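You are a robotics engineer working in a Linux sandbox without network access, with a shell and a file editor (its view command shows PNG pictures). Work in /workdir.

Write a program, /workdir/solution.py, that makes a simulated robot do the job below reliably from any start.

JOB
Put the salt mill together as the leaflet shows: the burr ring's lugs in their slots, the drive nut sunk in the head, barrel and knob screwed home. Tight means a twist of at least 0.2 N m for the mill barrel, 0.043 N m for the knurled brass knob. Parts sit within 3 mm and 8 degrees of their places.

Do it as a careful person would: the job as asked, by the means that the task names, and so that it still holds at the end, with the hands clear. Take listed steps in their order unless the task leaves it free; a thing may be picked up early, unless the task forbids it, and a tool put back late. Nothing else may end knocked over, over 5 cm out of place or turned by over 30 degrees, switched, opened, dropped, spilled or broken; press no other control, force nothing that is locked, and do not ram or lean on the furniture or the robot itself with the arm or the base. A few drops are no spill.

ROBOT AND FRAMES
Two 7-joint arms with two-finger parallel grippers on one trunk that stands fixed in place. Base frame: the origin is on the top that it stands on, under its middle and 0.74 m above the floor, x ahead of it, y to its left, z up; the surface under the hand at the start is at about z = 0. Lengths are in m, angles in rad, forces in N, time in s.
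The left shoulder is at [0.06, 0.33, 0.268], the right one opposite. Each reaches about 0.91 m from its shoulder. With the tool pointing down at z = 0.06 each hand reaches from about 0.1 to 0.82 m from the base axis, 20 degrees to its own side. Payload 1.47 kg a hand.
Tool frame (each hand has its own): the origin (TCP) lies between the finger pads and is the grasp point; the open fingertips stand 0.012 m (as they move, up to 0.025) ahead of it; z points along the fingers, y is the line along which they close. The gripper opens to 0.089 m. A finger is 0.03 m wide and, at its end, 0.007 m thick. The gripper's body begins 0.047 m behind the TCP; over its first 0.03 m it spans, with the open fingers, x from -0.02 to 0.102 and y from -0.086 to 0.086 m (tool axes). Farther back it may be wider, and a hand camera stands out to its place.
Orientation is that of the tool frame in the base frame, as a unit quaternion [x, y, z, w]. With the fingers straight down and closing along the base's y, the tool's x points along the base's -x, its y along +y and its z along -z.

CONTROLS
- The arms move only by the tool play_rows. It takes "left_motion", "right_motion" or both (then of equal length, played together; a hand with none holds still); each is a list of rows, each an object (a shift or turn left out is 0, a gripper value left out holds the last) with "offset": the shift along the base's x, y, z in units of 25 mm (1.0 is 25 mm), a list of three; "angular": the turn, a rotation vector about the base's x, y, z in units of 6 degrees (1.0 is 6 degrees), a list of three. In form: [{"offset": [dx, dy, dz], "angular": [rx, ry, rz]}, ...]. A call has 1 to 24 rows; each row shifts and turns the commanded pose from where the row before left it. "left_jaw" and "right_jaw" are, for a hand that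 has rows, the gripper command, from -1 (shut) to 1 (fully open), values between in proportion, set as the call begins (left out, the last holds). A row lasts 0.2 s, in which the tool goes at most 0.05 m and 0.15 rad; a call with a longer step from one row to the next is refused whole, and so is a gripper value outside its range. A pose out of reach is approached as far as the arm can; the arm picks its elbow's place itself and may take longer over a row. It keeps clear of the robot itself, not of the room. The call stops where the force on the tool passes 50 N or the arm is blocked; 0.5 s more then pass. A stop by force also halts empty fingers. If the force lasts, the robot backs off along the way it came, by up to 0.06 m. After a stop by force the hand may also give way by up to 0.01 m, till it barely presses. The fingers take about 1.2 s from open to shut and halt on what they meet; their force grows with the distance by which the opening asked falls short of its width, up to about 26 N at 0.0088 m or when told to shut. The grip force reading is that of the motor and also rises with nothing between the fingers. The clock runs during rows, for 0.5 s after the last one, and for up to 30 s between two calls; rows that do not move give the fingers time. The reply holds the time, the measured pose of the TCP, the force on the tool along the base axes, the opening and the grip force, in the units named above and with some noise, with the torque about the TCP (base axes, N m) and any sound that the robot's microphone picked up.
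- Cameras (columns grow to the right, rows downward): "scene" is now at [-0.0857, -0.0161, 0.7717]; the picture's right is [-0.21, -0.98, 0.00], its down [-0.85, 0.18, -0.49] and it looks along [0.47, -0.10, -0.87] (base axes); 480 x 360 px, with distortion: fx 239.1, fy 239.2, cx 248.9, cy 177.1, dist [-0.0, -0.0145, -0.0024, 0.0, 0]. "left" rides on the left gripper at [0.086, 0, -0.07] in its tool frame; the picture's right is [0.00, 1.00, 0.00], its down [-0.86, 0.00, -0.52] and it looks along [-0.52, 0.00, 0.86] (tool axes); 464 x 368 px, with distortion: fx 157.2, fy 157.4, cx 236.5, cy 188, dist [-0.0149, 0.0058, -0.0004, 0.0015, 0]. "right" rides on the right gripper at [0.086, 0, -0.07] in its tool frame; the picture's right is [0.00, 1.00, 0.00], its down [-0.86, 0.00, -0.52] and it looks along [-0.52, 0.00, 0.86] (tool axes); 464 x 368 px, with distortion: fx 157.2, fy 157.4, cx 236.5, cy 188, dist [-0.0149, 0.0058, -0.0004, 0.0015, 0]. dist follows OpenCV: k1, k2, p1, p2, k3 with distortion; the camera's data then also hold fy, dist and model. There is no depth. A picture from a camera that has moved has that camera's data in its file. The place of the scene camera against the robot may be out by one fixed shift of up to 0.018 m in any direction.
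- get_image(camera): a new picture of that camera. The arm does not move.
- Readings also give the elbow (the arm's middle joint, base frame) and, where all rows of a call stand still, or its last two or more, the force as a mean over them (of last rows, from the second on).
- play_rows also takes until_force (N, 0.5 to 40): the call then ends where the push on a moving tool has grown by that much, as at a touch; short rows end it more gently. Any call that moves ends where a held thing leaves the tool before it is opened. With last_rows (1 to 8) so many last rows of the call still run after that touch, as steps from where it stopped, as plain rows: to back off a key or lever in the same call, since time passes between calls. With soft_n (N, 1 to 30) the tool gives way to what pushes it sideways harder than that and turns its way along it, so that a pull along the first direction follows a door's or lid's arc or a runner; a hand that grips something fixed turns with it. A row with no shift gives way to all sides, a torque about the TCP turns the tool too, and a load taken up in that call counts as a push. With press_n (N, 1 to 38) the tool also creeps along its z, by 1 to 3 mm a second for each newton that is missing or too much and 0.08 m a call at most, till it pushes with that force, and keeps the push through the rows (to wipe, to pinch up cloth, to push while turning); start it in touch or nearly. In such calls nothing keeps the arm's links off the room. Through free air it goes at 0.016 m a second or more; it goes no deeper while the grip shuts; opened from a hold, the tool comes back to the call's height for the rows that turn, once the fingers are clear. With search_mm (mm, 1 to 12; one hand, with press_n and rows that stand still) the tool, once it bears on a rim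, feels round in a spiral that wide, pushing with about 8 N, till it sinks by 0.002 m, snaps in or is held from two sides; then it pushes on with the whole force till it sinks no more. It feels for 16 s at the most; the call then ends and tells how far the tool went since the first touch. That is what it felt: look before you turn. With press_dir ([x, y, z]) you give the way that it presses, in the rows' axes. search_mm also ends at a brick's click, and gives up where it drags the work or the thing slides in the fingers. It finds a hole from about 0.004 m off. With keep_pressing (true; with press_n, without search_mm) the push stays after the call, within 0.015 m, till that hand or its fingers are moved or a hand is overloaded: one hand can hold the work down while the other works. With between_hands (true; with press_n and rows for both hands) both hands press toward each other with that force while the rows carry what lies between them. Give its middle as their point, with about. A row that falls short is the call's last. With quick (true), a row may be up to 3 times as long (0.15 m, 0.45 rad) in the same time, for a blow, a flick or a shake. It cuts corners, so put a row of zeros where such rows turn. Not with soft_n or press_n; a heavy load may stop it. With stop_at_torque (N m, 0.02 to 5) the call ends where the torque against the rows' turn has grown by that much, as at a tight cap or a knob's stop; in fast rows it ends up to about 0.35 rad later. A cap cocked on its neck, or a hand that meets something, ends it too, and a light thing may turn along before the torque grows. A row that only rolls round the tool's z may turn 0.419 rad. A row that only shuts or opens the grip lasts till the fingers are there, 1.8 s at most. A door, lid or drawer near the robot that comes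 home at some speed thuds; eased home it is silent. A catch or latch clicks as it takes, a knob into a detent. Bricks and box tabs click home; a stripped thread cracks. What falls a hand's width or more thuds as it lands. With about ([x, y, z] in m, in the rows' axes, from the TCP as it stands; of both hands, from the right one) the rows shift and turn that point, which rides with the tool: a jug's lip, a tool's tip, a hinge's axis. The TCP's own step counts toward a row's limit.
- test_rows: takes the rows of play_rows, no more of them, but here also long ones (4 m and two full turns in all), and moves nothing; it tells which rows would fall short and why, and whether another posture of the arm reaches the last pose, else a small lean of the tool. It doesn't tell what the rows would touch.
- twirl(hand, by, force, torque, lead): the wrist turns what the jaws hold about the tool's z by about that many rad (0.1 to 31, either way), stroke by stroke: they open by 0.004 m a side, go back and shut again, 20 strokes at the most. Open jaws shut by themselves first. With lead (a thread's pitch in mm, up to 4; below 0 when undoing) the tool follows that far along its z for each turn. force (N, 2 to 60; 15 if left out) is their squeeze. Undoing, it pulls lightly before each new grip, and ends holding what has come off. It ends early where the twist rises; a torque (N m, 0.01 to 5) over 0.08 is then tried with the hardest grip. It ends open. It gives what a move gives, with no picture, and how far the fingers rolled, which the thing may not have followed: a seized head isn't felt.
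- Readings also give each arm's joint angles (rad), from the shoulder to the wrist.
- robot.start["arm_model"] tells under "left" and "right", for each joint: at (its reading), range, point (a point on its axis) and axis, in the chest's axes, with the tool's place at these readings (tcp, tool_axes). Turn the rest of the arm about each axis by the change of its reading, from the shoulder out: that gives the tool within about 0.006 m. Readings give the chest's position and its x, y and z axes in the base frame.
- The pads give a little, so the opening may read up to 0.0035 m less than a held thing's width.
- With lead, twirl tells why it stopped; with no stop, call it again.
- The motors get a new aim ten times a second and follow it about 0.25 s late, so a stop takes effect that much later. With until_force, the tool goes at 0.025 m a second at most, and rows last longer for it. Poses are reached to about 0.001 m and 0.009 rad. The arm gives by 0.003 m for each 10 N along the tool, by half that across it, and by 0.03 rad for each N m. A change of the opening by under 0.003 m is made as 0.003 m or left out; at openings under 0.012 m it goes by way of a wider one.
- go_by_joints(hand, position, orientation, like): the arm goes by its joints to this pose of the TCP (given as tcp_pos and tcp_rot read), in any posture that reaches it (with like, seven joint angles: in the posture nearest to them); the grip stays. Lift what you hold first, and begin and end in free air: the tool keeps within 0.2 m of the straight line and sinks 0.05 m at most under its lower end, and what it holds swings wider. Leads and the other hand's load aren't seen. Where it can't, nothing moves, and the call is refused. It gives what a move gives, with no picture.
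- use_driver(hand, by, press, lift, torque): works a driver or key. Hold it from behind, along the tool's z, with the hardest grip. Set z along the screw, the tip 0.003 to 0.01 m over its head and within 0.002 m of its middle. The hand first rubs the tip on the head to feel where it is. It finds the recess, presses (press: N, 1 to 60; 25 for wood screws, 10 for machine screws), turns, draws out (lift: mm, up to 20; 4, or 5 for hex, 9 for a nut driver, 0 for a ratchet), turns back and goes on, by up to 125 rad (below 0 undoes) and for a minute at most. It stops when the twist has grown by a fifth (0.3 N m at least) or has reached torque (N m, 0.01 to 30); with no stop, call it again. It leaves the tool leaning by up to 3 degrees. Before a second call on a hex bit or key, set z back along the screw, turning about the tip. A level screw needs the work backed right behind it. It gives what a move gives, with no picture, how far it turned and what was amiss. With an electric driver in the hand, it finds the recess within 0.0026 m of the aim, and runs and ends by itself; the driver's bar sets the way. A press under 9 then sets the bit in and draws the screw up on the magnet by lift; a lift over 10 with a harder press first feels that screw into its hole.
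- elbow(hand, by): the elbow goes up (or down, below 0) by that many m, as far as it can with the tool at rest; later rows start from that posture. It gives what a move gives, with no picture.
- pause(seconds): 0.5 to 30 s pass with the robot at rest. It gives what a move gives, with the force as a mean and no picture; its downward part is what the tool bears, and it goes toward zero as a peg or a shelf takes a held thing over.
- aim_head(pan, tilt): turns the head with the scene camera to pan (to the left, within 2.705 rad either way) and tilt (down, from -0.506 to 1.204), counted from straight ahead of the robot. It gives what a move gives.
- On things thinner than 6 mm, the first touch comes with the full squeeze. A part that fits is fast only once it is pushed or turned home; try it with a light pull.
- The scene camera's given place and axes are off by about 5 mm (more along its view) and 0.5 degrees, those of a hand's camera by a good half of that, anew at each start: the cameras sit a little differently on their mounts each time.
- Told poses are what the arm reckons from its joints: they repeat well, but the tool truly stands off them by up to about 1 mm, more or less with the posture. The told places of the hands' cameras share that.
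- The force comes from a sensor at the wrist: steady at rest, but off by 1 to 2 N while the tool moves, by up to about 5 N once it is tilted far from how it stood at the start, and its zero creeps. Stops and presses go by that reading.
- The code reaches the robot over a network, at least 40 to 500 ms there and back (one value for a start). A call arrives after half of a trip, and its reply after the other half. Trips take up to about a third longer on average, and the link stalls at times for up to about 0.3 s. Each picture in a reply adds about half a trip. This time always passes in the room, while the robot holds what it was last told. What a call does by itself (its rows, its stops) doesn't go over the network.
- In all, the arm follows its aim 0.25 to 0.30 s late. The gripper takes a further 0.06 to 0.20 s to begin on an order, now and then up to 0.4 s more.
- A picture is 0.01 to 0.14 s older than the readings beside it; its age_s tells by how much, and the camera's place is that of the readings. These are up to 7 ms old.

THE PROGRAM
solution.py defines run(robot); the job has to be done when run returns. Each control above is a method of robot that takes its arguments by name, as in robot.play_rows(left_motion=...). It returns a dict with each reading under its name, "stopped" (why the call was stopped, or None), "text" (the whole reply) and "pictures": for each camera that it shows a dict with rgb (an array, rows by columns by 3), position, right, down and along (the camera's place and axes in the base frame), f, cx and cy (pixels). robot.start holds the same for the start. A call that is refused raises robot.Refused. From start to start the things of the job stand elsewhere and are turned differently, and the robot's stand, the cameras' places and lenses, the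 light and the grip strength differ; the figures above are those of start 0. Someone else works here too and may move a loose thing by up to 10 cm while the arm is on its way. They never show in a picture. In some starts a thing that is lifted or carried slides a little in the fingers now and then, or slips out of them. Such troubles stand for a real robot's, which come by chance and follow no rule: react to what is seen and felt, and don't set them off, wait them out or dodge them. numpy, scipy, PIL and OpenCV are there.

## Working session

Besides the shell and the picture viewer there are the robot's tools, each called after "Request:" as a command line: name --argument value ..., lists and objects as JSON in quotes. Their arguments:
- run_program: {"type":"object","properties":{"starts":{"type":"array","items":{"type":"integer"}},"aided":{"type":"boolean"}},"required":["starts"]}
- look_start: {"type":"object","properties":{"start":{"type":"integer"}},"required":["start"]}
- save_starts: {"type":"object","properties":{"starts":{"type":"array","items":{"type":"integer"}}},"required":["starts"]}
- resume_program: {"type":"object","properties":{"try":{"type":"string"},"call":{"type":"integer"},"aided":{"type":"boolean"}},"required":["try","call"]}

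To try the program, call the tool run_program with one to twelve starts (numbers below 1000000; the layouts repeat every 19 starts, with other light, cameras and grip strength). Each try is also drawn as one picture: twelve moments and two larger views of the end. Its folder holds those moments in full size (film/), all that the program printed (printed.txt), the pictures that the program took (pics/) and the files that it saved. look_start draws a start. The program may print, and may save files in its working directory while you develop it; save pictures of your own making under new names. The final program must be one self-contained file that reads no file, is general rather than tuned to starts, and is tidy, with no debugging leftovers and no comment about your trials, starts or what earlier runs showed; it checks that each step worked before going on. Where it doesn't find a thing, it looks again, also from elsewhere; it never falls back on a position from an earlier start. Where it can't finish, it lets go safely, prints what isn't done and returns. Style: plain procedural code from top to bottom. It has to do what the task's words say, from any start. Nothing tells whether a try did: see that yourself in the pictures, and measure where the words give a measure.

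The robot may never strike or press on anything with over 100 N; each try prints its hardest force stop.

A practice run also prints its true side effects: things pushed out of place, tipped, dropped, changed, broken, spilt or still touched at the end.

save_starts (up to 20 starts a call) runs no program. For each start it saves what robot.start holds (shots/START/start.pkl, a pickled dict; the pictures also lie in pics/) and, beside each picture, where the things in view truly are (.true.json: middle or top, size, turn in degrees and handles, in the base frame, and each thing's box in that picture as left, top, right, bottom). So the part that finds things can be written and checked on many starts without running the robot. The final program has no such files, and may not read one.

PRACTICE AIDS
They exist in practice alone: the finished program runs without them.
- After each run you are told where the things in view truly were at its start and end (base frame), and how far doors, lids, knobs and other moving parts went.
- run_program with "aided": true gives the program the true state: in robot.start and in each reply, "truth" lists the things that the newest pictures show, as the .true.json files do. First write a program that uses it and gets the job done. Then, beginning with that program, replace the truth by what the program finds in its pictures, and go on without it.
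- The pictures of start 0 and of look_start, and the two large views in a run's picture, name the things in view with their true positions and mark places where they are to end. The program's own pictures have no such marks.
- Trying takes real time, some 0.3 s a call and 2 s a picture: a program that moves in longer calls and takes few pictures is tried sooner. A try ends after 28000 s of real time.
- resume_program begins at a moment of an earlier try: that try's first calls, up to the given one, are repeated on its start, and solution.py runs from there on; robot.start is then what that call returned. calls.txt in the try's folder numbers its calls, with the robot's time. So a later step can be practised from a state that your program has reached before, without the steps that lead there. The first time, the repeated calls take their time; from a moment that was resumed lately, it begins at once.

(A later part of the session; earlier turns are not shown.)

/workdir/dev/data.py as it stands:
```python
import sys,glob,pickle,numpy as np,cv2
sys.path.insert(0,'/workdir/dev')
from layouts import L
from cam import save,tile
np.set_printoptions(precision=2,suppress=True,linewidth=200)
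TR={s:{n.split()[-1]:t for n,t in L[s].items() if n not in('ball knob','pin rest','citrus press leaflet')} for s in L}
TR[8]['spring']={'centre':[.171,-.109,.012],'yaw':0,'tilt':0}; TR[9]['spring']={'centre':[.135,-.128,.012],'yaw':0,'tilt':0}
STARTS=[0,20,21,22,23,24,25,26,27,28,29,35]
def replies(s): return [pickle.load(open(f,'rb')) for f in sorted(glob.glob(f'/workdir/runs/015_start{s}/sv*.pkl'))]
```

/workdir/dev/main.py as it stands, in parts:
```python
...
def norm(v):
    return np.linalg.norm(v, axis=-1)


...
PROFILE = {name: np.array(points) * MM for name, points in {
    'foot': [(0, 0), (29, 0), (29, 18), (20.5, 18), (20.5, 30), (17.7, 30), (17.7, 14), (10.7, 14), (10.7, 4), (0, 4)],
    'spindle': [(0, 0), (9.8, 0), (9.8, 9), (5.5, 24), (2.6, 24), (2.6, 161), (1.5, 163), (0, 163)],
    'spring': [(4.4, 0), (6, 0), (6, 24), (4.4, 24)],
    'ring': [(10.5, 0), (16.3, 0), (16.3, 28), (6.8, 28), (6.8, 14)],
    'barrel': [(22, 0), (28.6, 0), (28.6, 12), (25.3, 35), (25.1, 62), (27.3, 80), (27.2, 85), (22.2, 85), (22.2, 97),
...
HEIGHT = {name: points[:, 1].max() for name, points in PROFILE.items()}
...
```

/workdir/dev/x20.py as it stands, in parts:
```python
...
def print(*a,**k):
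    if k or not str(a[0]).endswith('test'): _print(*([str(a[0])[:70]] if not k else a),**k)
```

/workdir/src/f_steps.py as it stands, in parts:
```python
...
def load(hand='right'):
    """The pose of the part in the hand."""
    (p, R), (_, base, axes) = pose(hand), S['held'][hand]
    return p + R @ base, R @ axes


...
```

```bash
cd /workdir && cat dev/build.sh dev/ed.py dev/debug.py dev/x20.py dev/off.py dev/m.sh dev/mock.py
```

```text
#!/bin/sh
cd /workdir; cat src/a_head.py src/p_parts.py src/b_robot.py src/c_vision.py src/d_find.py src/e_plan.py src/f_steps.py > dev/main.py; cat dev/main.py dev/debug.py $1 > solution.py
class F:
    def __init__(s,f): s.f='/workdir/'+f; s.s=open(s.f).read()
    def __call__(s,a,b):
        assert s.s.count(a)==1,(s.s.count(a),a); s.s=s.s.replace(a,b); open(s.f,'w').write(s.s)
H,P,B,C,D,E,T=[F('src/%s.py'%n) for n in('a_head','p_parts','b_robot','c_vision','d_find','e_plan','f_steps')]
M=F('dev/mock.py'); G=F('dev/debug.py')

# ================= development only
import pickle,time,traceback
np.set_printoptions(precision=2,suppress=True,linewidth=250,legacy='1.25')
LOG=open('log.txt','w'); D={'n':0,'T':{}}
def log(*a): print(*a,file=LOG,flush=True)
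_call=call
def call(control,**a):
    import sys
    f=sys._getframe(1); st=[]
    while f and f.f_code.co_name!='run': st.append(f.f_code.co_name); f=f.f_back
    st=[x for x in st[::-1] if x not in('do_step','follow','move_to','take_view','<listcomp>','dbg')]
    try: r=_call(control,**a)
    except Exception as e: log('REFUSED',control,'/'.join(st),e); raise
    D['n']+=1
    for t in r.get('truth') or []:
        if t['name'] not in('ball knob','pin rest'): D['T'][t['name'].split()[-1]]=t
    h=a.get('hand') or ('left' if 'left_motion' in a else 'right')
    if control=='get_image':
        keep={k:S.get(k) for k in('at','done','held','mount','wood')}
        pickle.dump({**S['now'],**r,'S':keep,'T':dict(D['T'])},open('%04d_%d_%s.pkl'%(D['n'],len(S['done']),st[-2] if st[-1:]==['look_down'] else st[-1] if st else 'x'),'wb'))
    elif control=='test_rows':
        if 'every row' not in r['text']: log(' ',D['n'],'test',r['text'][:200].replace('\n',' '))
    elif control!='pause':
        p,R=pose(h); x=[l[:140] for l in r['text'].split('\n') if not l.startswith(('left_','right_','time','chest','head pan','right joints','left joints','truth','stops so'))]
        x=['TOUCH' if 'as much as was asked' in l else l for l in x]
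        log(' ',D['n'],'t%.0f'%r['time'],h[0],'/'.join(st[-3:]),np.round(p*1000,1),'y%.0f t%.0f'%(yaw_of(R),np.degrees(np.arctan2(-R[2,0],-R[2,2]))),'F',*r[h+'_wrist_force'],'Mz',r[h+'_moment'][2],'w%.1f'%(opening(h)*1000),'q3 %.1f q7 %.1f'%tuple(joints(h)[[2,6]]),'up%.1f'%(above_seat()*1000) if S['held']['right'] else '',slid(h),*x)
    return r
def slid(h):
    if not S['held'][h] or S['held'][h][0] not in D['T']: D['sl']=None; return ''
    n=S['held'][h][0]; b,A=load(h); t=D['T'][n]; d=(np.array(t['centre'])-b-A[:,2]*HEIGHT[n]/2)@pose(h)[1]*1000; a=t['tilt']-np.degrees(np.arccos(min(1,A[2,2])))
    old,D['sl']=D.get('sl'),np.r_[d,a/1.5]
    return 'off(%.0f %.0f %.0f %.0f)'%(*d,a)
def tru(n):
    t=D['T'].get(n); return t and '(%.0f,%.0f y%.0f t%.0f z%.0f)'%(*np.array(t['centre'][:2])*1000,t['yaw'],t['tilt'],t['foot_top_z'][0]*1000)
def lean(A): return np.degrees(np.arccos(np.clip(A[2,2],-1,1)))
def dbg(k,*a):
    try: dbg_(k,*a)
    except Exception: log('DBG',traceback.format_exc())
def dbg_(k,*a):
    if k=='poses': pass
    elif k=='cand':
        n,spot,sc,su,(b,A)=a; log('  cand',n,(b+A[:,2]*HEIGHT[n]/2)[:2]*1000,'lean %.0f sc %.2f su %.2f q %.2f'%(lean(A),sc,su,su*sc**.6),tru(n))
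    elif k=='mill':
        c=S['at']['mill'][0]; n=S['done'][-1]; f,s=fit([a[1]],n,at_height(c,SEAT[n]),np.eye(3),.003)
        log('MILL',a[0],c[:2]*1000,'true',tru(a[0]),'|',n,(f-c)[:2]*1000,'%.2f'%s,tru(n),'spindle',tru('spindle'),'slots %.0f'%heading(S['at']['mill'][1][:,0]))
    elif k=='pre': log('PRE',a[0],(S['at'][a[0]][0]+S['at'][a[0]][1][:,2]*HEIGHT[a[0]]/2)*1000,'lean %.0f'%lean(S['at'][a[0]][1]),'yaw %.0f'%heading(S['at'][a[0]][1][:,0 if S['at'][a[0]][1][2,2]>.7 else 2]),'true',tru(a[0]),'oblique',a[1]@pose()[1]*1000,'%.2f'%a[2])
    elif k=='over':
        b,A=load(); n=S['held']['right'][0]; m=[x for x in S['done'] if x in('foot','barrel','head')][-1]; c=S['at']['mill'][0]+SEAT[m]*UP; g,t=fit([a[0]],m,c,np.eye(3),.003)
        log('OVER',n,b*1000,a[1]*1000,'%.2f'%a[2],'true',tru(n),'mill',in_view(a[0],c+.02*UP,.03),(g-c)@pose()[1]*1000,'%.2f'%t)
    elif k=='seated':
        log('SEATED',a[0],a[1]*1000,'%.2f'%a[2],tru(a[0]))
    elif k=='trouble': log('TROUBLE',S['done'][-1:],a[0])
    elif k=='fatal': log('FATAL',traceback.format_exc())
    else: log(k.upper(),*a)
_run=run
def run(robot):
    try: _run(robot)
    except Exception: log('CRASH',traceback.format_exc()); print('crash')
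    log('END',*[n+str(tru(n)) for n in PROFILE])

# test harness: lets go of parts in mid-carry, to practise the recovery
G=np.random.default_rng(); PLAN={n:G.choice(['lift','swing','swing','over'],p=[.35,.25,.25,.15]) for n in PROFILE if n=='spindle' and G.random()<.7 or G.random()<.45}
def drop(hand,stage):
    if not S['held'][hand] or PLAN.get(S['held'][hand][0])!=stage: return
    n=S['held'][hand][0]; del PLAN[n]; p,R=S['aim'][hand]
    if stage=='over' and n in('barrel','head'): return
    for k in range(20):
        Q=turned(R[:,1]*G.uniform(-.6,.6)*(.3 if n=='spindle' or stage=='over' else 1))@R; a=p+(.02*UP if stage!='over' else 0); b=a+about_z(G.uniform(0,360))@[.04 if stage!='over' else .002,0,0]
        if min(hand_room(hand,x,Q,opening(hand)+.02) for x in(a,b))>.008 and lowest(hand,a,Q)>.01 and 'every row' in tested([(a,Q),(b,Q)],hand): break
    else: a=b=p; Q=R
    follow(straight((p,R),(a,Q)),hand); log('DROP',n,stage)
    call('play_rows',**{hand+'_motion':rows_through([(a,Q)]+straight((a,Q),(b,Q),.015)),hand+'_jaw':float(min(1,(opening(hand)+.02)/.0445-1))})
    S['aim'][hand]=b,Q; call('pause',seconds=1); S['held'][hand]=None; S['fallen'].add(n)
    raise RuntimeError('test')
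_swing,_take,_cbl=swing,take,check_before_lowering
def swing(hand,*a): _swing(hand,*a); drop(hand,'swing')
def take(hand,*a):
    r=_take(hand,*a); drop(hand,'lift'); return r
def check_before_lowering(n): drop('right','over'); _cbl(n)
_print=print
def print(*a,**k):
    if k or not str(a[0]).endswith('test'): _print(*([str(a[0])[:70]] if not k else a),**k)
import sys; sys.path.insert(0,'/workdir/dev')
from data import *
import time,os
for f in ('a_head','p_parts','b_robot','c_vision','d_find','e_plan','f_steps'): exec(compile(open(f'/workdir/src/{f}.py').read(),f,'exec'))
def views_of(s):
    S['mount']={h:np.zeros(6) for h in HANDS}; V=[]
    D=[]
    for r in replies(s): S['now']=r; V.append(view_of(r['pictures']['right'],'right')); p,R=pose(); D.append(r['pictures']['right']['position']-p-R@[.086,0,-.07]); V[-1]['position']=r['pictures']['right']['position']
    for v in V: v['position']=v['position']-np.mean(D,0)
    return V
def truth(s,n): return at_height(TR[s%19][n]['centre'],0)
def overlay(v,n,b,A=np.eye(3),size=200,half=None):
    P,T=outline(n,b,A,camera(v)[0]); uv=project(v,P); c=(uv.min(0)+uv.max(0))/2; h=half or np.ptp(uv,axis=0).max()*.6+4; k=size/2/h
    im=cv2.warpAffine(v['rgb'],np.array([[k,0,size/2-k*c[0]],[0,k,size/2-k*c[1]]]),(size,size),flags=cv2.INTER_CUBIC)
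    for u in ((uv-c)*k+size/2).round().astype(int):
        if 0<=u.min() and u.max()<size: im[u[1],u[0]]=(0,255,255)
    return im
def dbg(*a): pass
def lv(f):
    r=pickle.load(open(f,'rb')); S['now']=r; S.update({k:v for k,v in r['S'].items() if v is not None}); h=list(r['pictures'])[0]; v=view_of(r['pictures'][h],h); v['T']=r['T']; return v
def crop(v,c,size=150,r=.04):
    u=project(v,np.array(c)); h=r*157/norm(c-v['position'])*1.15; k=size/2/h
    return cv2.warpAffine(v['rgb'],np.array([[k,0,size/2-k*u[0]],[0,k,size/2-k*u[1]]]),(size,size),flags=cv2.INTER_CUBIC)
def cases(runs):
    for d in runs:
        fs=sorted(glob.glob(d+'/*closeups.pkl'))
        for l in open(d+'/log.txt'):
            if l.startswith('CLOSE'):
                _,n,k=l.split()[:3]; g=[f for f in fs if 0<int(f.split('/')[-1][:4])-int(k)<25][:3]
                if len(g)==3: yield d,n,g
def shots(run,kinds=('look_closely','take')):
    """(name, kind, file) for upright parts under the hand"""
    for f in sorted(glob.glob(f'/workdir/runs/{run}/0*.pkl')):
        k=f.split('/')[-1][:-4].split('_',2)[2]
        if k in kinds:
            v=lv(f); p=pose(v['hand'])[0] if k=='take' else v['position']
            n=min([n for n in PROFILE if n in v['T']],key=lambda n:norm(p[:2]-v['T'][n]['centre'][:2]))
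            if v['T'][n]['tilt']==0 and norm(p[:2]-v['T'][n]['centre'][:2])<.02 and n not in S['done']: yield n,k,v
def state(run,pick=-1):
    """loads the real state at a picture of a run; also stores the height map for the mock"""
    st=pickle.load(open('/workdir/shots/0/start.pkl','rb')); fs=sorted(glob.glob(f'/workdir/runs/{run}/*.pkl'))
    S['arm']={h:{k:np.array(v,float) for k,v in st['arm_model'][h].items()} for h in HANDS}
    V=[lv(f) for f in fs[:12]]; lv([f for f in fs if 'overview' not in f][0]); S['heights']=height_map(V); H=S['heights'].copy(); update_map()
    v=lv(fs[pick] if isinstance(pick,int) else [f for f in fs if pick in f][0]); S['fallen']=set(); return v,H
def tilt_of(R): return round(np.degrees(np.arctan2(-R[2,0],-R[2,2])))
#!/bin/sh
cd /workdir; rm -f /tmp/fail_*; export OMP_NUM_THREADS=1; m=$(( ($1+$2)/2 )); python dev/mock.py $1 $m $3 > /tmp/a.txt & python dev/mock.py $m $2 $3 > /tmp/b.txt; wait; cat /tmp/a.txt /tmp/b.txt | grep -v "OK t[0-9]* *$" | cut -c1-${4:-230}; cat /tmp/a.txt /tmp/b.txt | grep -c " OK "
python -c "
import sys,glob,cv2; sys.path.insert(0,'dev')
from cam import save,tile
f=sorted(glob.glob('/tmp/fail_*'))[:16]
if f: save('v.png',tile([cv2.imread(x)[...,::-1] for x in f],4))"
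"""kinematic mock: python dev/mock.py seed0 seed1 [trouble level] [-v]"""
exec(open('/workdir/dev/off.py').read())
import traceback,collections
st=pickle.load(open('/workdir/shots/0/start.pkl','rb'))
VERB='-v' in sys.argv
HS={int(f.split('start')[1][:-4])%19:f for f in glob.glob('/workdir/dev/H/H_*.pkl')}
class Refused(Exception): pass
W={}
def say(*a):
    W['ev'].append(' '.join(map(str,a)))
    if VERB: print('   ',*a)
def mid(n): b,A=W['P'][n]; return b+A[:,2]*HEIGHT[n]/2
def free_at(n,c):
    i,j=((c[:2]-GRID[0,0,:2])/.006).astype(int)
    if not(.08<c[0]<.6 and -.65<c[1]<.3): return False
    k=int(max(RADIUS[n],HEIGHT[n]/2)/.006)+2
    if W['H0'][max(i-k,0):i+k,max(j-k,0):j+k].max()>0: return False
    if any(norm((W['rest'][0]+k*W['rest'][1][:,2]-c)[:2])<.024+max(RADIUS[n],HEIGHT[n]/2) for k in np.linspace(-.05,.16,12)): return False
    return all(norm((mid(m)-c)[:2])>RADIUS[m]+max(RADIUS[n],HEIGHT[n]/2)+.005 for m in W['P'] if m!=n and m!='spindle')
def scatter(n,reach,fall):
    g=W['g']
    for _ in range(200):
        c=at_height(mid(n),0)+about_z(g.uniform(0,360))@[g.uniform(0.02,reach),0,0]
        if free_at(n,c): break
    else: return
    if fall:
        lean=g.choice(LEANS[n]) if n!='spindle' else 93; A=leaning(g.uniform(0,360),lean)
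        W['P'][n]=at_height(c-A[:,2]*HEIGHT[n]/2,lowest_point(n,A)),A; say('FELL',n,lean,c[:2]*1000)
    else: b,A=W['P'][n]; W['P'][n]=b+at_height(c-mid(n),0),A; say('MOVED',n,c[:2]*1000)
def on_mill(n): return n!='foot' and norm((W['P'][n][0]-W['P']['foot'][0])[:2])<.004
def floor(n):
    b,A=W['P'][n]
    if not on_mill(n): return lowest_point(n,A)
    t=W['turn'][n]
    return SEAT[n]+{'barrel':max(0,.0042*(1-t/750)),'nut':.0107 if t<70 else .005 if t<130 else 0,'knob':max(0,.0057*(1-t/2700))}.get(n,0)
class Robot:
    Refused=Refused
    def reply(s,stopped=None,text=''):
        r={'stopped':stopped,'text':text,'chest position':st['chest position'],'time':W['t']}
        for h in HANDS:
            p,R=W['pose'][h]
            r.update({h+'_tcp_pos':list(p),h+'_tcp_rot':list(Rotation.from_matrix(R).as_quat()),h+'_joint angles':list(W['q'][h]),h+'_width':W['w'][h],h+'_wrist_force':[0,0,W['F'] if h=='right' else 0],h+'_moment':[0,0,W['M']]})
        W['n']+=1; W['t']+=.8
        return r
    def pause(s,seconds): W['t']+=seconds-.5; return s.reply()
    def place(s,h,p,R):
        n=W['held'][h]; turn=wrapped(yaw_of(W['pose'][h][1])-yaw_of(R)); W['pose'][h]=p,R; W['cmd'][h]=p,R; W['F']=0
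        if n:
            n,b,A=n; W['P'][n]=p+R@b,R@A
            if h=='left' and on_mill(n): return
            d=floor(n)-W['P'][n][0][2]
            if on_mill(n) and d>-.004:
                W['turn'][n]=t=max(0,W['turn'][n]+(abs(turn) if n=='nut' else turn))
                if n=='knob' and not W['held']['left']: W['turn'][n]=t=min(t,2700)
                W['M']=min(.35,max(0,t-750)*.03) if n=='barrel' else max(0,t-2720)*.005 if n=='knob' else 0
                d=floor(n)-W['P'][n][0][2]
            if d>0: W['F']=d/.00055; W['pose'][h]=p+d*UP,R; W['P'][n]=p+d*UP+R@b,R@A
            if d<-.02 and W['slip'] is not None and not on_mill(n):
                W['slip']-=1
                if W['slip']<0: W['slip']=None; W['held'][h]=None; W['w'][h]=0; scatter(n,.03-d,True); return 'the held thing left the tool'
    def walk(s,h,rows):
        p,R=W['cmd'][h]
        for r in rows:
            p=p+np.array(r.get('offset',[0,0,0]))*.025; R=turned(np.radians(np.array(r.get('angular',[0,0,0]))*6))@R; yield p,R
    def play_rows(s,until_force=None,stop_at_torque=None,**a):
        h='left' if 'left_motion' in a else 'right'; rows=a[h+'_motion']; assert 1<=len(rows)<=24
        for r in rows:
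            w=np.radians(np.array(r.get('angular',[0,0,0]))*6); z=W['cmd'][h][1][:,2]
            assert norm(np.array(r.get('offset',[0,0,0])))<=2 and (norm(w)<=.15 or norm(np.cross(w,z))<.01 and norm(w)<.419),r
        if h+'_jaw' in a:
            w=(a[h+'_jaw']+1)*.0445; p,R=W['pose'][h]; W['t']+=1
            if W['held'][h] and w>W['w'][h]:
                n=W['held'][h][0]; W['held'][h]=None; b,A=W['P'][n]; W['M']=W['F']=0; W['pose'][h]=W['cmd'][h]
                if b[2]-floor(n)>.01: say('DROPPED',n,b[2]-floor(n))
                if not on_mill(n):
                    l=np.degrees(np.arccos(np.clip(A[2,2],-1,1))); k=min(LEANS[n],key=lambda x:abs(x-l)) if n!='spindle' else 93
                    if abs(k-l)>6: say('set',n,'at lean %.0f'%l)
                    A=leaning(heading(A[:,2] if k%180 else A[:,0]),k)
                W['P'][n]=b,A; W['P'][n]=at_height(W['P']['foot'][0] if on_mill(n) else b,floor(n)),A
            if w==0 and not W['held'][h]:
                c=p+R[:,2]*.015
                def dist(n): b,A=W['P'][n]; k=np.clip((c-b)@A[:,2],0,HEIGHT[n]); return norm(b+k*A[:,2]-c)-RADIUS[n]*.3
                n=min(W['P'],key=dist)
                if dist(n)<.015:
                    b,A=W['P'][n]; k=np.clip((c-b)@A[:,2],0,HEIGHT[n]); g=b+k*A[:,2]
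                    if n in LONG and abs(A[2,2])<.9: A=about_z(wrapped(yaw_of(R)-heading(A[:,2]),180))@A
                    W['held'][h]=n,(g-p)@R*[1,0,1]-k*A[:,2]@R,R.T@A; w=(GRIP if A[2,2]>.9 else BELLY)[n][0]
                    W['slip']=W['g'].integers(6) if W['g'].random()<W['level'] and not on_mill(n) else None
            W['w'][h]=w
        F0=W['F']; M0=W['M']
        for p,R in list(s.walk(h,rows)):
            q=inverse(h,p,R,W['q'][h]); W['t']+=.2
            if q is None: say('OUT OF REACH',h,p,[f.name for f in traceback.extract_stack()][-8:-2]); return s.reply(None,'out of reach')
            W['q'][h]=q; why=s.place(h,p,R)
            if why: return s.reply(why)
            if until_force and W['F']-F0>until_force or stop_at_torque and W['M']-M0>stop_at_torque:
                W['cmd'][h]=W['pose'][h]; W['F']=0; return s.reply('as much as was asked')
        return s.reply()
    def test_rows(s,**a):
        h='left' if 'left_motion' in a else 'right'; q=W['q'][h]; last=W['cmd'][h]; W['t']+=.3
        for g in s.walk(h,a[h+'_motion']):
            for p,R in straight(last,g):
                q=inverse(h,p,R,q) if q is not None else None
            last=g
        return {'text':'every row' if q is not None else 'another posture' if inverse(h,*last) is not None else 'no clear posture'}
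    def go_by_joints(s,hand,position,orientation,like):
        q=np.array(like); q0=W['q'][hand]; W['t']+=abs(q-q0).max()/.7
        for k in np.linspace(q0,q,5)[1:]:
            W['q'][hand]=k; why=s.place(hand,*forward(hand,k)[:2])
            if why: return s.reply(why)
        s.place(hand,np.array(position),Rotation.from_quat(orientation).as_matrix())
        return s.reply()
def take_view(hand='right'):
    call('pause',seconds=.5); p,R=pose(hand); W['pics']+=1; return {'position':p+R@CAMERA,'hand':hand}
def table_colour(v): return 0
def calibrate(v,p,r): return p
def height_map(v): return W['H0'].copy()
def in_view(*a): return True
def recognise(views,name,count,where='',ways=None):
    b,A=W['P'][name]
    if where=='at its place' and norm((S['at']['mill' if name in S['done'] else name][0]-b)[:2])>.04: return None
    if on_mill(name) and name not in S['done']: return None
    if min(norm((v['position']-b)[:2]) for v in views)>.2: return None
    return b+W['g'].normal(0,.0004,3)*[1,1,0],(A if abs(A[2,2])<.99 else leaning(0,0 if A[2,2]>0 else 180))
def fit(views,name,base,axes,reach,ways=LEVEL):
    ways=np.array(ways); d=W['P'][name][0]-base; k=np.clip(np.linalg.lstsq(ways.T,d,rcond=None)[0],-reach,reach)
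    return base+k@ways,.4 if norm((k@ways-d)*[1,1,.5])<.003 else .1
def find_slots(v,b): return about_z(heading(W['P']['foot'][1][:,0])%180)
def fit_turn(v,n,b): return about_z(heading(W['P'][n][1][:,0])%MARKS[n][0])
def dbg(k,*a):
    if k=='trouble': say('trouble',*a)
    if k=="fatal": say(traceback.format_exc()[-300:])
for fn in ('fetch','make_room','search_table'):
    def wrap(*a,f=globals()[fn],fn=fn):
        r=f(*a); say(fn,a[-1] if fn!='search_table' else a[0],'' if r is None else r); return r
    globals()[fn]=wrap
_take=take
def take(h,n,*u):
    if W['g'].random()<W['level']/4 and n!='spindle': scatter(n,.1,False)
    r=_take(h,n,*u)
    if r and (h=='left' or len(u)>2): say(h,'takes',n,u[2:])
    return r
_print=print
def trial(seed,level):
    lay=sorted(HS)[seed%len(HS)]; T=TR[lay]; W.clear(); S.clear()
    W.update(g=np.random.default_rng(seed),level=level,ev=[],t=0,n=0,pics=0,F=0,M=0,slip=None,held=dict.fromkeys(HANDS),w=dict.fromkeys(HANDS,.089),turn=collections.Counter(),H0=pickle.load(open(HS[lay],'rb')))
    S['now']=st; W['pose']={h:pose(h) for h in HANDS}; W['cmd']=dict(W['pose']); W['q']={h:joints(h) for h in HANDS}; W['P']={}
    for n in PROFILE:
        t=T[n]; c=np.array(t['centre'])
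        A=leaning(t['yaw']+180,90) if n=='spindle' else leaning(t['yaw'],t['tilt'])
        W['P'][n]=at_height(c-A[:,2]*HEIGHT[n]/2,.027 if n=='spindle' else lowest_point(n,A)),A
    W['rest']=W['P']['spindle']
    r=Robot(); r.start=st; out=[]; t0=time.time()
    globals()['print']=lambda *a:(out.append(' '.join(map(str,a))),VERB and _print(*a))
    try: run(r)
    except Exception: out.append(traceback.format_exc()[-900:])
    globals()['print']=_print
    ok='assembled' in out[-1]
    ev=list(dict.fromkeys(W['ev'][::-1]))[::-1]
    print(seed,'L%d'%lay,'OK' if ok else 'FAIL','t%.0f'%W['t'],'; '.join([e for e in ev if e.startswith(('FELL','MOVED'))][-2:]+[e[-150:] for e in ev[-2:]] if not ok else ev if level==0 else [e for e in ev if e.startswith(('OUT','DROP','trouble')) and 'left the tool' not in e and 'no longer' not in e]).replace('\n',' '),out[-1][-300:] if 'Error' in out[-1] else '',flush=True)
    if not ok:
        H=S['heights']*100; im=cv2.applyColorMap(np.uint8(np.clip(H*9,0,255)),cv2.COLORMAP_JET); im[H==0]=255
        im=cv2.resize(im,None,fx=1.5,fy=1.5,interpolation=cv2.INTER_NEAREST); cur=(list(PROFILE)+['mill'])[len(S['done'])]
        for n in S['at']:
            for x,y,r,h in posts(n): cv2.circle(im,(int((y+.76)/.004),int((x+.04)/.004)),int(r/.004),(0,0,255) if n==cur else (0,160,0) if n=='mill' else (0,0,0),-1 if n in(cur,'mill') else 1)
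        if cur in S['at']: b,A=S['at'][cur]; cv2.line(im,*[(int((p[1]+.76)/.004),int((p[0]+.04)/.004)) for p in(b,b+A[:,2]*(HEIGHT[cur]+.06))],(255,0,255),1) if cur!='mill' else 0
        im=im[::-1,::-1].copy(); cv2.putText(im,'%d %s'%(seed,cur),(150,185),0,.5,(0,0,0)); cv2.imwrite('/tmp/fail_%03d.png'%seed,im)
if __name__=='__main__':
    for seed in range(int(sys.argv[1]),int(sys.argv[2])): trial(seed,float(sys.argv[3]))
```

```bash
cd /workdir && for d in runs/01[89]_* runs/020_*; do grep -n -B1 "^TROUBLE" $d/log.txt | grep -v "test$" | grep -i "left the\|leaves\|slip" | grep -v TROUBLE | awk -v d=$d '{print substr(d,6), substr($0,1,150)}' | sed -e 's/ F .* w/ w/' -e 's/q3.*off/off/' -e 's/q3.*up[0-9.-]*//' | cut -c1-130; done; ls runs/020_start38 | head -80 | tr '\n' ' '
```

```text
018_start20 103-  151 t234 r approach/travel/swing [ 312.  -153.7  299.4] y-53 t38 w0.0 off(199 -13 188 90) heard:
018_start20 401-  603 t945 r pick_up/take/move_by [275.7 -21.   64.6] y-120 t-0 w36.5 off(-2 -2 39 -0) stopped in row
019_start12 109-  176 t240 r pick_up/take/move_by [213.9  39.9  84.7] y-142 t38 w0.3 off(24 -39 29 90) stopped in row 
019_start12 559-  917 t1242 r thread_on/approach/travel [392.  -16.6 214.9] y-135 t0 w0.0 off(100 34 179 89) stoppe
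019_start17 79-  124 t156 r approach/travel/swing [369.9  68.7 110.4] y-135 t20 w24.8 off(15 -12 83 -0) heard: thud s
019_start17 226-  365 t449 r pick_up/take/move_by [ 342.2 -289.9  151.2] y-165 t-0 w29.6 off(2 -1 37 3) stopped in 
019_start17 285-  474 t573 r approach/travel/swing [ 359.3 -135.6  203.8] y-131 t0 w11.6 off(-30 35 93 -0) heard: t
019_start17 340-  578 t695 r pick_up/take/move_by [ 365.6 -182.2  151.6] y-150 t-0 w27.6 off(-1 -1 40 -0) stopped in 
019_start17 559-  915 t1096 r pick_up/take/move_by [331.9 -92.3  69.5] y-175 t0 w0.0 off(0 -7 36 0) stopped in row 5
019_start3 389-  591 t797 r thread_on/approach/travel [334.  -39.5 211.2] y-135 t0 w0.0 off(152 101 180 154) heard: t
020_start42 109-  167 t251 r travel/swing/swing [401.2 -32.3 110.1] y-180 t-52 w11.7 off(-81 -89 32 -180) stopped (r
020_start43 382-  659 t858 r put_down/approach/travel [ 332.7 -198.5   78.1] y-105 t38 w8.4 off(1 9 46 90) stopped i
020_start44 53-  65 t121 r set_foot/fetch/put_down [190.9 -38.8  41.8] y-120 t-0 w41.6 off(-1 1 17 -0) stopped in row
0009_0_overview.pkl 0012_0_overview.pkl 0015_0_overview.pkl 0018_0_overview.pkl 0021_0_overview.pkl 0024_0_overview.pkl 0027_0_overview.pkl 0030_0_overview.pkl 0033_0_overview.pkl 0036_0_overview.pkl 0039_0_overview.pkl 0042_0_overview.pkl 0050_0_look_closely.pkl 0057_0_take.pkl 0075_0_look_closely.pkl 0081_1_measure_mill.pkl 0089_1_look_closely.pkl 0098_1_take.pkl 0119_1_measure_mill.pkl 0125_1_overview.pkl 0128_1_overview.pkl 0131_1_overview.pkl 0134_1_overview.pkl 0137_1_overview.pkl 0140_1_overview.pkl 0143_1_overview.pkl 0146_1_overview.pkl 0149_1_overview.pkl 0152_1_overview.pkl 0155_1_overview.pkl 0158_1_overview.pkl 0166_1_measure_mill.pkl 0174_1_search_mill.pkl 0185_1_look_round.pkl 0193_1_look_round.pkl 0201_1_look_round.pkl 0209_1_look_round.pkl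 0218_1_take.pkl 0231_1_measure_mill.pkl 0237_1_look_closely.pkl 0248_1_look_round.pkl 0256_1_look_round.pkl 0264_1_look_round.pkl 0272_1_look_round.pkl 0281_1_take.pkl 0297_1_look_closely.pkl 0308_1_look_round.pkl 0316_1_look_round.pkl 0324_1_look_round.pkl 0332_1_look_round.pkl 0341_1_take.pkl 0352_1_check_before_lowering.pkl 0375_1_check_seated.pkl 0383_2_measure_mill.pkl 0391_2_look_closely.pkl 0400_2_take.pkl 0421_2_measure_mill.pkl 0427_2_overview.pkl 0430_2_overview.pkl 0433_2_overview.pkl 0436_2_overview.pkl 0439_2_overview.pkl 0442_2_overview.pkl 0445_2_overview.pkl 0448_2_overview.pkl 0451_2_overview.pkl 0454_2_overview.pkl 0457_2_overview.pkl 0460_2_overview.pkl 0468_2_measure_mill.pkl 0474_2_search_mill.pkl 0485_2_look_round.pkl 0493_2_look_round.pkl 0501_2_look_round.pkl 0509_2_look_round.pkl 0515_2_overview.pkl 0518_2_overview.pkl 0521_2_overview.pkl 0524_2_overview.pkl 0527_2_overview.pkl 
```

```bash
cd /workdir && cat > dev/sets.py <<'EOF'
exec(open('/workdir/dev/off.py').read())
def kind(f): return f.split('/')[-1][:-4].split('_',2)[2]
def sets():
    close,over=[],[]
    for d in sorted(glob.glob('/workdir/runs/01[89]_*')+glob.glob('/workdir/runs/02*_*')):
        fs=sorted(glob.glob(d+'/[0-9]*.pkl')); ks=[kind(f) for f in fs]; i=12
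        while i<len(fs):
            if ks[i] in('look_closely','search_mill') and ks[i+1:i+5]==['look_round']*4:
                r=pickle.load(open(fs[i+4],'rb')); n=list(PROFILE)[min(9,len(r['S']['done']))]
                if ks[i]=='look_closely':
                    r0=pickle.load(open(fs[i],'rb')); e=np.array(r0['pictures']['right']['position']); A=r0['S']['at']
                    n=min([m for m in A if m in PROFILE],key=lambda m:norm((A[m][0]+A[m][1][:,2]*(.025 if m=='spindle' else HEIGHT[m]/2)-e)[:2]))
                close.append((n,fs[i:i+5],r['T'].get(n))); i+=5
            elif ks[i:i+12]==['overview']*12:
                r=pickle.load(open(fs[i+11],'rb')); n=list(PROFILE)[min(9,len(r['S']['done']))]
                over.append((n,fs[i:i+12],r['T'].get(n))); i+=12
            else: i+=1
    return close,over
if __name__=='__main__':
    c,o=sets(); pickle.dump((c,o),open('/workdir/dev/sets.pkl','wb'))
    for L in c,o:
        for n,f,t in L:
            if n=='spindle': print(f[0][14:],np.round(np.array(t['centre'])*1000),t['yaw'],t['tilt'],t['foot_top_z'])
        import collections; print(collections.Counter(n for n,_,_ in L))
    print(t)
EOF
python dev/sets.py
```

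```text
019_start8/0150_1_search_mill.pkl [ 352. -178.   27.] -75.0 90 [0.017, 0.037]
020_start38/0174_1_search_mill.pkl [ 247. -204.   22.] -143.0 104 [-0.008, 0.051]
020_start38/0237_1_look_closely.pkl [ 247. -204.   22.] -143.0 104 [-0.008, 0.051]
020_start38/0297_1_look_closely.pkl [151. -39.   6.] -135.0 93 [-0.008, 0.021]
020_start39/0161_1_look_closely.pkl [ 448. -171.   11.] -172.0 89 [0.0, 0.022]
020_start39/0222_1_look_closely.pkl [ 448. -171.   11.] -172.0 89 [0.0, 0.022]
020_start39/0283_1_look_closely.pkl [ 448. -171.   11.] -172.0 89 [0.0, 0.022]
020_start39/0344_1_look_closely.pkl [ 448. -171.   11.] -172.0 89 [0.0, 0.022]
020_start39/0405_1_look_closely.pkl [ 448. -171.   11.] -172.0 89 [0.0, 0.022]
020_start39/0466_1_look_closely.pkl [ 448. -171.   11.] -172.0 89 [0.0, 0.022]
020_start39/0527_1_look_closely.pkl [ 448. -171.   11.] -172.0 89 [0.0, 0.022]
020_start39/0588_1_look_closely.pkl [ 448. -171.   11.] -172.0 89 [0.0, 0.022]
020_start39/0649_1_look_closely.pkl [ 448. -171.   11.] -172.0 89 [0.0, 0.022]
020_start41/0093_1_look_closely.pkl [ 455. -166.   27.] -90.0 90 [0.017, 0.037]
020_start41/0209_1_search_mill.pkl [341.  30.  21.] 166.0 103 [-0.008, 0.05]
020_start43/0181_1_look_closely.pkl [ 441. -184.   27.] 108.0 90 [0.017, 0.037]
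020_start44/0176_1_search_mill.pkl [158.  14.  22.] -69.0 104 [-0.008, 0.052]
020_start44/0235_1_look_closely.pkl [158.  14.  22.] -69.0 104 [-0.008, 0.052]
020_start44/0278_1_look_closely.pkl [158.  14.  22.] -69.0 104 [-0.008, 0.052]
020_start44/0366_1_search_mill.pkl [158.  14.  22.] -69.0 104 [-0.008, 0.052]
020_start44/0425_1_look_closely.pkl [158.  14.  22.] -69.0 104 [-0.008, 0.052]
020_start44/0468_1_look_closely.pkl [158.  14.  22.] -69.0 104 [-0.008, 0.052]
020_start44/0556_1_search_mill.pkl [158.  14.  22.] -69.0 104 [-0.008, 0.052]
020_start44/0615_1_look_closely.pkl [158.  14.  22.] -69.0 104 [-0.008, 0.052]
020_start44/0658_1_look_closely.pkl [158.  14.  22.] -69.0 104 [-0.008, 0.052]
020_start44/0746_1_search_mill.pkl [158.  14.  22.] -69.0 104 [-0.008, 0.052]
020_start44/0805_1_look_closely.pkl [158.  14.  22.] -69.0 104 [-0.008, 0.052]
020_start44/0848_1_look_closely.pkl [158.  14.  22.] -69.0 104 [-0.008, 0.052]
020_start44/0936_1_search_mill.pkl [158.  14.  22.] -69.0 104 [-0.008, 0.052]
020_start44/0995_1_look_closely.pkl [158.  14.  22.] -69.0 104 [-0.008, 0.052]
020_start44/1038_1_look_closely.pkl [158.  14.  22.] -69.0 104 [-0.008, 0.052]
020_start44/1126_1_search_mill.pkl [158.  14.  22.] -69.0 104 [-0.008, 0.052]
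020_start44/1185_1_look_closely.pkl [158.  14.  22.] -69.0 104 [-0.008, 0.052]
020_start44/1228_1_look_closely.pkl [158.  14.  22.] -69.0 104 [-0.008, 0.052]
020_start44/1316_1_search_mill.pkl [158.  14.  22.] -69.0 104 [-0.008, 0.052]
020_start44/1375_1_look_closely.pkl [158.  14.  22.] -69.0 104 [-0.008, 0.052]
020_start44/1418_1_look_closely.pkl [158.  14.  22.] -69.0 104 [-0.008, 0.052]
020_start44/1506_1_search_mill.pkl [158.  14.  22.] -69.0 104 [-0.008, 0.052]
020_start44/1612_1_look_closely.pkl [158.  14.  22.] -69.0 104 [-0.008, 0.052]
020_start44/1655_1_look_closely.pkl [158.  14.  22.] -69.0 104 [-0.008, 0.052]
020_start44/1743_1_search_mill.pkl [158.  14.  22.] -69.0 104 [-0.008, 0.052]
020_start46/0161_1_look_closely.pkl [ 339. -219.   11.] 17.0 90 [0.0, 0.021]
020_start46/0224_1_look_closely.pkl [ 339. -219.   11.] 17.0 90 [0.0, 0.021]
020_start46/0285_1_look_closely.pkl [ 339. -219.   11.] 17.0 90 [0.0, 0.021]
020_start46/0346_1_look_closely.pkl [ 339. -219.   11.] 17.0 90 [0.0, 0.021]
020_start46/0409_1_look_closely.pkl [ 339. -219.   11.] 17.0 90 [0.0, 0.021]
020_start46/0450_1_look_closely.pkl [ 339. -219.   11.] 17.0 90 [0.0, 0.021]
020_start46/0493_1_look_closely.pkl [ 339. -219.   11.] 17.0 90 [0.0, 0.021]
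020_start46/0557_1_look_closely.pkl [ 343. -222.   11.] 15.0 90 [0.0, 0.021]
020_start46/0600_1_look_closely.pkl [ 343. -222.   11.] 15.0 90 [0.0, 0.021]
020_start46/0682_1_look_closely.pkl [ 343. -222.   11.] 15.0 90 [0.0, 0.021]
020_start46/0746_1_look_closely.pkl [ 348. -225.   11.] 15.0 90 [0.0, 0.021]
020_start46/0810_1_look_closely.pkl [ 352. -230.   11.] 14.0 90 [0.0, 0.021]
020_start46/0873_1_look_closely.pkl [ 352. -230.   11.] 14.0 90 [0.0, 0.021]
020_start47/0175_1_search_mill.pkl [203. -79.  70.] 76.0 44 [0.004, 0.136]
020_start47/0234_1_look_closely.pkl [202. -79.  70.] 74.0 44 [0.004, 0.136]
020_start47/0322_1_search_mill.pkl [202. -79.  70.] 74.0 44 [0.004, 0.136]
020_start47/0381_1_look_closely.pkl [202. -79.  70.] 74.0 44 [0.004, 0.136]
020_start47/0469_1_search_mill.pkl [202. -79.  70.] 74.0 44 [0.004, 0.136]
020_start47/0528_1_look_closely.pkl [202. -79.  70.] 74.0 44 [0.004, 0.136]
020_start47/0616_1_search_mill.pkl [202. -79.  70.] 74.0 44 [0.004, 0.136]
020_start47/0675_1_look_closely.pkl [202. -79.  70.] 74.0 44 [0.004, 0.136]
020_start47/0763_1_search_mill.pkl [202. -79.  70.] 74.0 44 [0.004, 0.136]
020_start47/0822_1_look_closely.pkl [202. -79.  70.] 74.0 44 [0.004, 0.136]
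020_start47/0910_1_search_mill.pkl [202. -79.  70.] 74.0 44 [0.004, 0.136]
020_start47/0969_1_look_closely.pkl [202. -79.  70.] 74.0 44 [0.004, 0.136]
020_start47/1057_1_search_mill.pkl [202. -79.  70.] 74.0 44 [0.004, 0.136]
020_start47/1116_1_look_closely.pkl [202. -79.  70.] 74.0 44 [0.004, 0.136]
020_start47/1204_1_search_mill.pkl [202. -79.  70.] 74.0 44 [0.004, 0.136]
020_start47/1263_1_look_closely.pkl [202. -79.  70.] 74.0 44 [0.004, 0.136]
020_start47/1351_1_search_mill.pkl [202. -79.  70.] 74.0 44 [0.004, 0.136]
020_start49/0151_1_search_mill.pkl [434.  37.  22.] -155.0 104 [-0.008, 0.051]
020_start52/0178_1_search_mill.pkl [327. 154.  16.] -22.0 100 [-0.008, 0.04]
020_start52/0239_1_look_closely.pkl [327. 154.  16.] -22.0 100 [-0.008, 0.04]
020_start52/0302_1_look_closely.pkl [327. 154.  16.] -22.0 100 [-0.008, 0.04]
020_start52/0365_1_look_closely.pkl [327. 154.  16.] -22.0 100 [-0.008, 0.04]
020_start52/0408_1_look_closely.pkl [327. 154.  16.] -22.0 100 [-0.008, 0.04]
020_start52/0496_1_search_mill.pkl [327. 154.  16.] -22.0 100 [-0.008, 0.04]
020_start52/0557_1_look_closely.pkl [327. 154.  16.] -22.0 100 [-0.008, 0.04]
020_start52/0620_1_look_closely.pkl [327. 154.  16.] -22.0 100 [-0.008, 0.04]
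020_start52/0683_1_look_closely.pkl [327. 154.  16.] -22.0 100 [-0.008, 0.04]
020_start52/0726_1_look_closely.pkl [327. 154.  16.] -22.0 100 [-0.008, 0.04]
020_start52/0814_1_search_mill.pkl [327. 154.  16.] -22.0 100 [-0.008, 0.04]
020_start52/0875_1_look_closely.pkl [327. 154.  16.] -22.0 100 [-0.008, 0.04]
020_start52/0944_1_look_closely.pkl [322.  37.   6.] 61.0 93 [-0.009, 0.022]
020_start52/0987_1_look_closely.pkl [322.  37.   6.] 61.0 93 [-0.009, 0.022]
020_start52/1048_1_look_closely.pkl [322.  37.   6.] 61.0 93 [-0.009, 0.022]
020_start53/0165_1_look_closely.pkl [ 426. -122.   27.] 12.0 90 [0.017, 0.037]
020_start54/0175_1_search_mill.pkl [307.  27.  30.] -138.0 93 [0.015, 0.045]
020_start54/0257_1_look_closely.pkl [307.  27.  30.] -138.0 93 [0.015, 0.045]
020_start54/0300_1_look_closely.pkl [307.  27.  30.] -138.0 93 [0.015, 0.045]
Counter({'spindle': 91, 'ring': 23, 'barrel': 13, 'spring': 12, 'nut': 8, 'foot': 5, 'knob': 5, 'band': 1})
019_start1/0324_1_overview.pkl [176. -19.   6.] -121.0 93 [-0.008, 0.021]
019_start8/0095_1_overview.pkl [ 352. -178.   27.] -75.0 90 [0.017, 0.037]
019_start8/0191_1_overview.pkl [ 352. -178.   27.] -75.0 90 [0.017, 0.037]
020_start38/0125_1_overview.pkl [ 247. -204.   22.] -143.0 104 [-0.008, 0.051]
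020_start39/0120_1_overview.pkl [ 448. -171.   11.] -172.0 89 [0.0, 0.022]
020_start41/0162_1_overview.pkl [341.  30.  21.] 166.0 103 [-0.008, 0.05]
020_start41/0250_1_overview.pkl [341.  30.  21.] 166.0 103 [-0.008, 0.05]
020_start43/0140_1_overview.pkl [ 441. -184.   27.] 108.0 90 [0.017, 0.037]
020_start44/0129_1_overview.pkl [158.  14.  22.] -69.0 104 [-0.008, 0.052]
020_start44/0319_1_overview.pkl [158.  14.  22.] -69.0 104 [-0.008, 0.052]
020_start44/0509_1_overview.pkl [158.  14.  22.] -69.0 104 [-0.008, 0.052]
020_start44/0699_1_overview.pkl [158.  14.  22.] -69.0 104 [-0.008, 0.052]
020_start44/0889_1_overview.pkl [158.  14.  22.] -69.0 104 [-0.008, 0.052]
020_start44/1079_1_overview.pkl [158.  14.  22.] -69.0 104 [-0.008, 0.052]
020_start44/1269_1_overview.pkl [158.  14.  22.] -69.0 104 [-0.008, 0.052]
020_start44/1459_1_overview.pkl [158.  14.  22.] -69.0 104 [-0.008, 0.052]
020_start44/1565_1_overview.pkl [158.  14.  22.] -69.0 104 [-0.008, 0.052]
020_start44/1696_1_overview.pkl [158.  14.  22.] -69.0 104 [-0.008, 0.052]
020_start46/0120_1_overview.pkl [ 339. -219.   11.] 17.0 90 [0.0, 0.021]
020_start46/0641_1_overview.pkl [ 343. -222.   11.] 15.0 90 [0.0, 0.021]
020_start47/0128_1_overview.pkl [203. -79.  70.] 76.0 44 [0.004, 0.136]
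020_start47/0275_1_overview.pkl [202. -79.  70.] 74.0 44 [0.004, 0.136]
020_start47/0422_1_overview.pkl [202. -79.  70.] 74.0 44 [0.004, 0.136]
020_start47/0569_1_overview.pkl [202. -79.  70.] 74.0 44 [0.004, 0.136]
020_start47/0716_1_overview.pkl [202. -79.  70.] 74.0 44 [0.004, 0.136]
020_start47/0863_1_overview.pkl [202. -79.  70.] 74.0 44 [0.004, 0.136]
020_start47/1010_1_overview.pkl [202. -79.  70.] 74.0 44 [0.004, 0.136]
020_start47/1157_1_overview.pkl [202. -79.  70.] 74.0 44 [0.004, 0.136]
020_start47/1304_1_overview.pkl [202. -79.  70.] 74.0 44 [0.004, 0.136]
020_start49/0102_1_overview.pkl [434.  37.  22.] -155.0 104 [-0.008, 0.051]
020_start49/0192_1_overview.pkl [434.  37.  22.] -155.0 104 [-0.008, 0.051]
020_start52/0131_1_overview.pkl [327. 154.  16.] -22.0 100 [-0.008, 0.04]
020_start52/0449_1_overview.pkl [327. 154.  16.] -22.0 100 [-0.008, 0.04]
020_start52/0767_1_overview.pkl [327. 154.  16.] -22.0 100 [-0.008, 0.04]
020_start53/0124_1_overview.pkl [ 426. -122.   27.] 12.0 90 [0.017, 0.037]
020_start54/0128_1_overview.pkl [307.  27.  30.] -138.0 93 [0.015, 0.045]
020_start54/0216_1_overview.pkl [307.  27.  30.] -138.0 93 [0.015, 0.045]
Counter({'spindle': 37, 'bush': 9, 'spring': 6, 'barrel': 6, 'ring': 5, 'nut': 3, 'foot': 3, 'band': 2, 'knob': 1, 'head': 1})
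{'name': 'mill spindle', 'centre': [0.307, 0.027, 0.03], 'size': [0.02, 0.02, 0.163], 'yaw': -138.0, 'tilt': 93, 'foot_top_z': [0.015, 0.045]}
```

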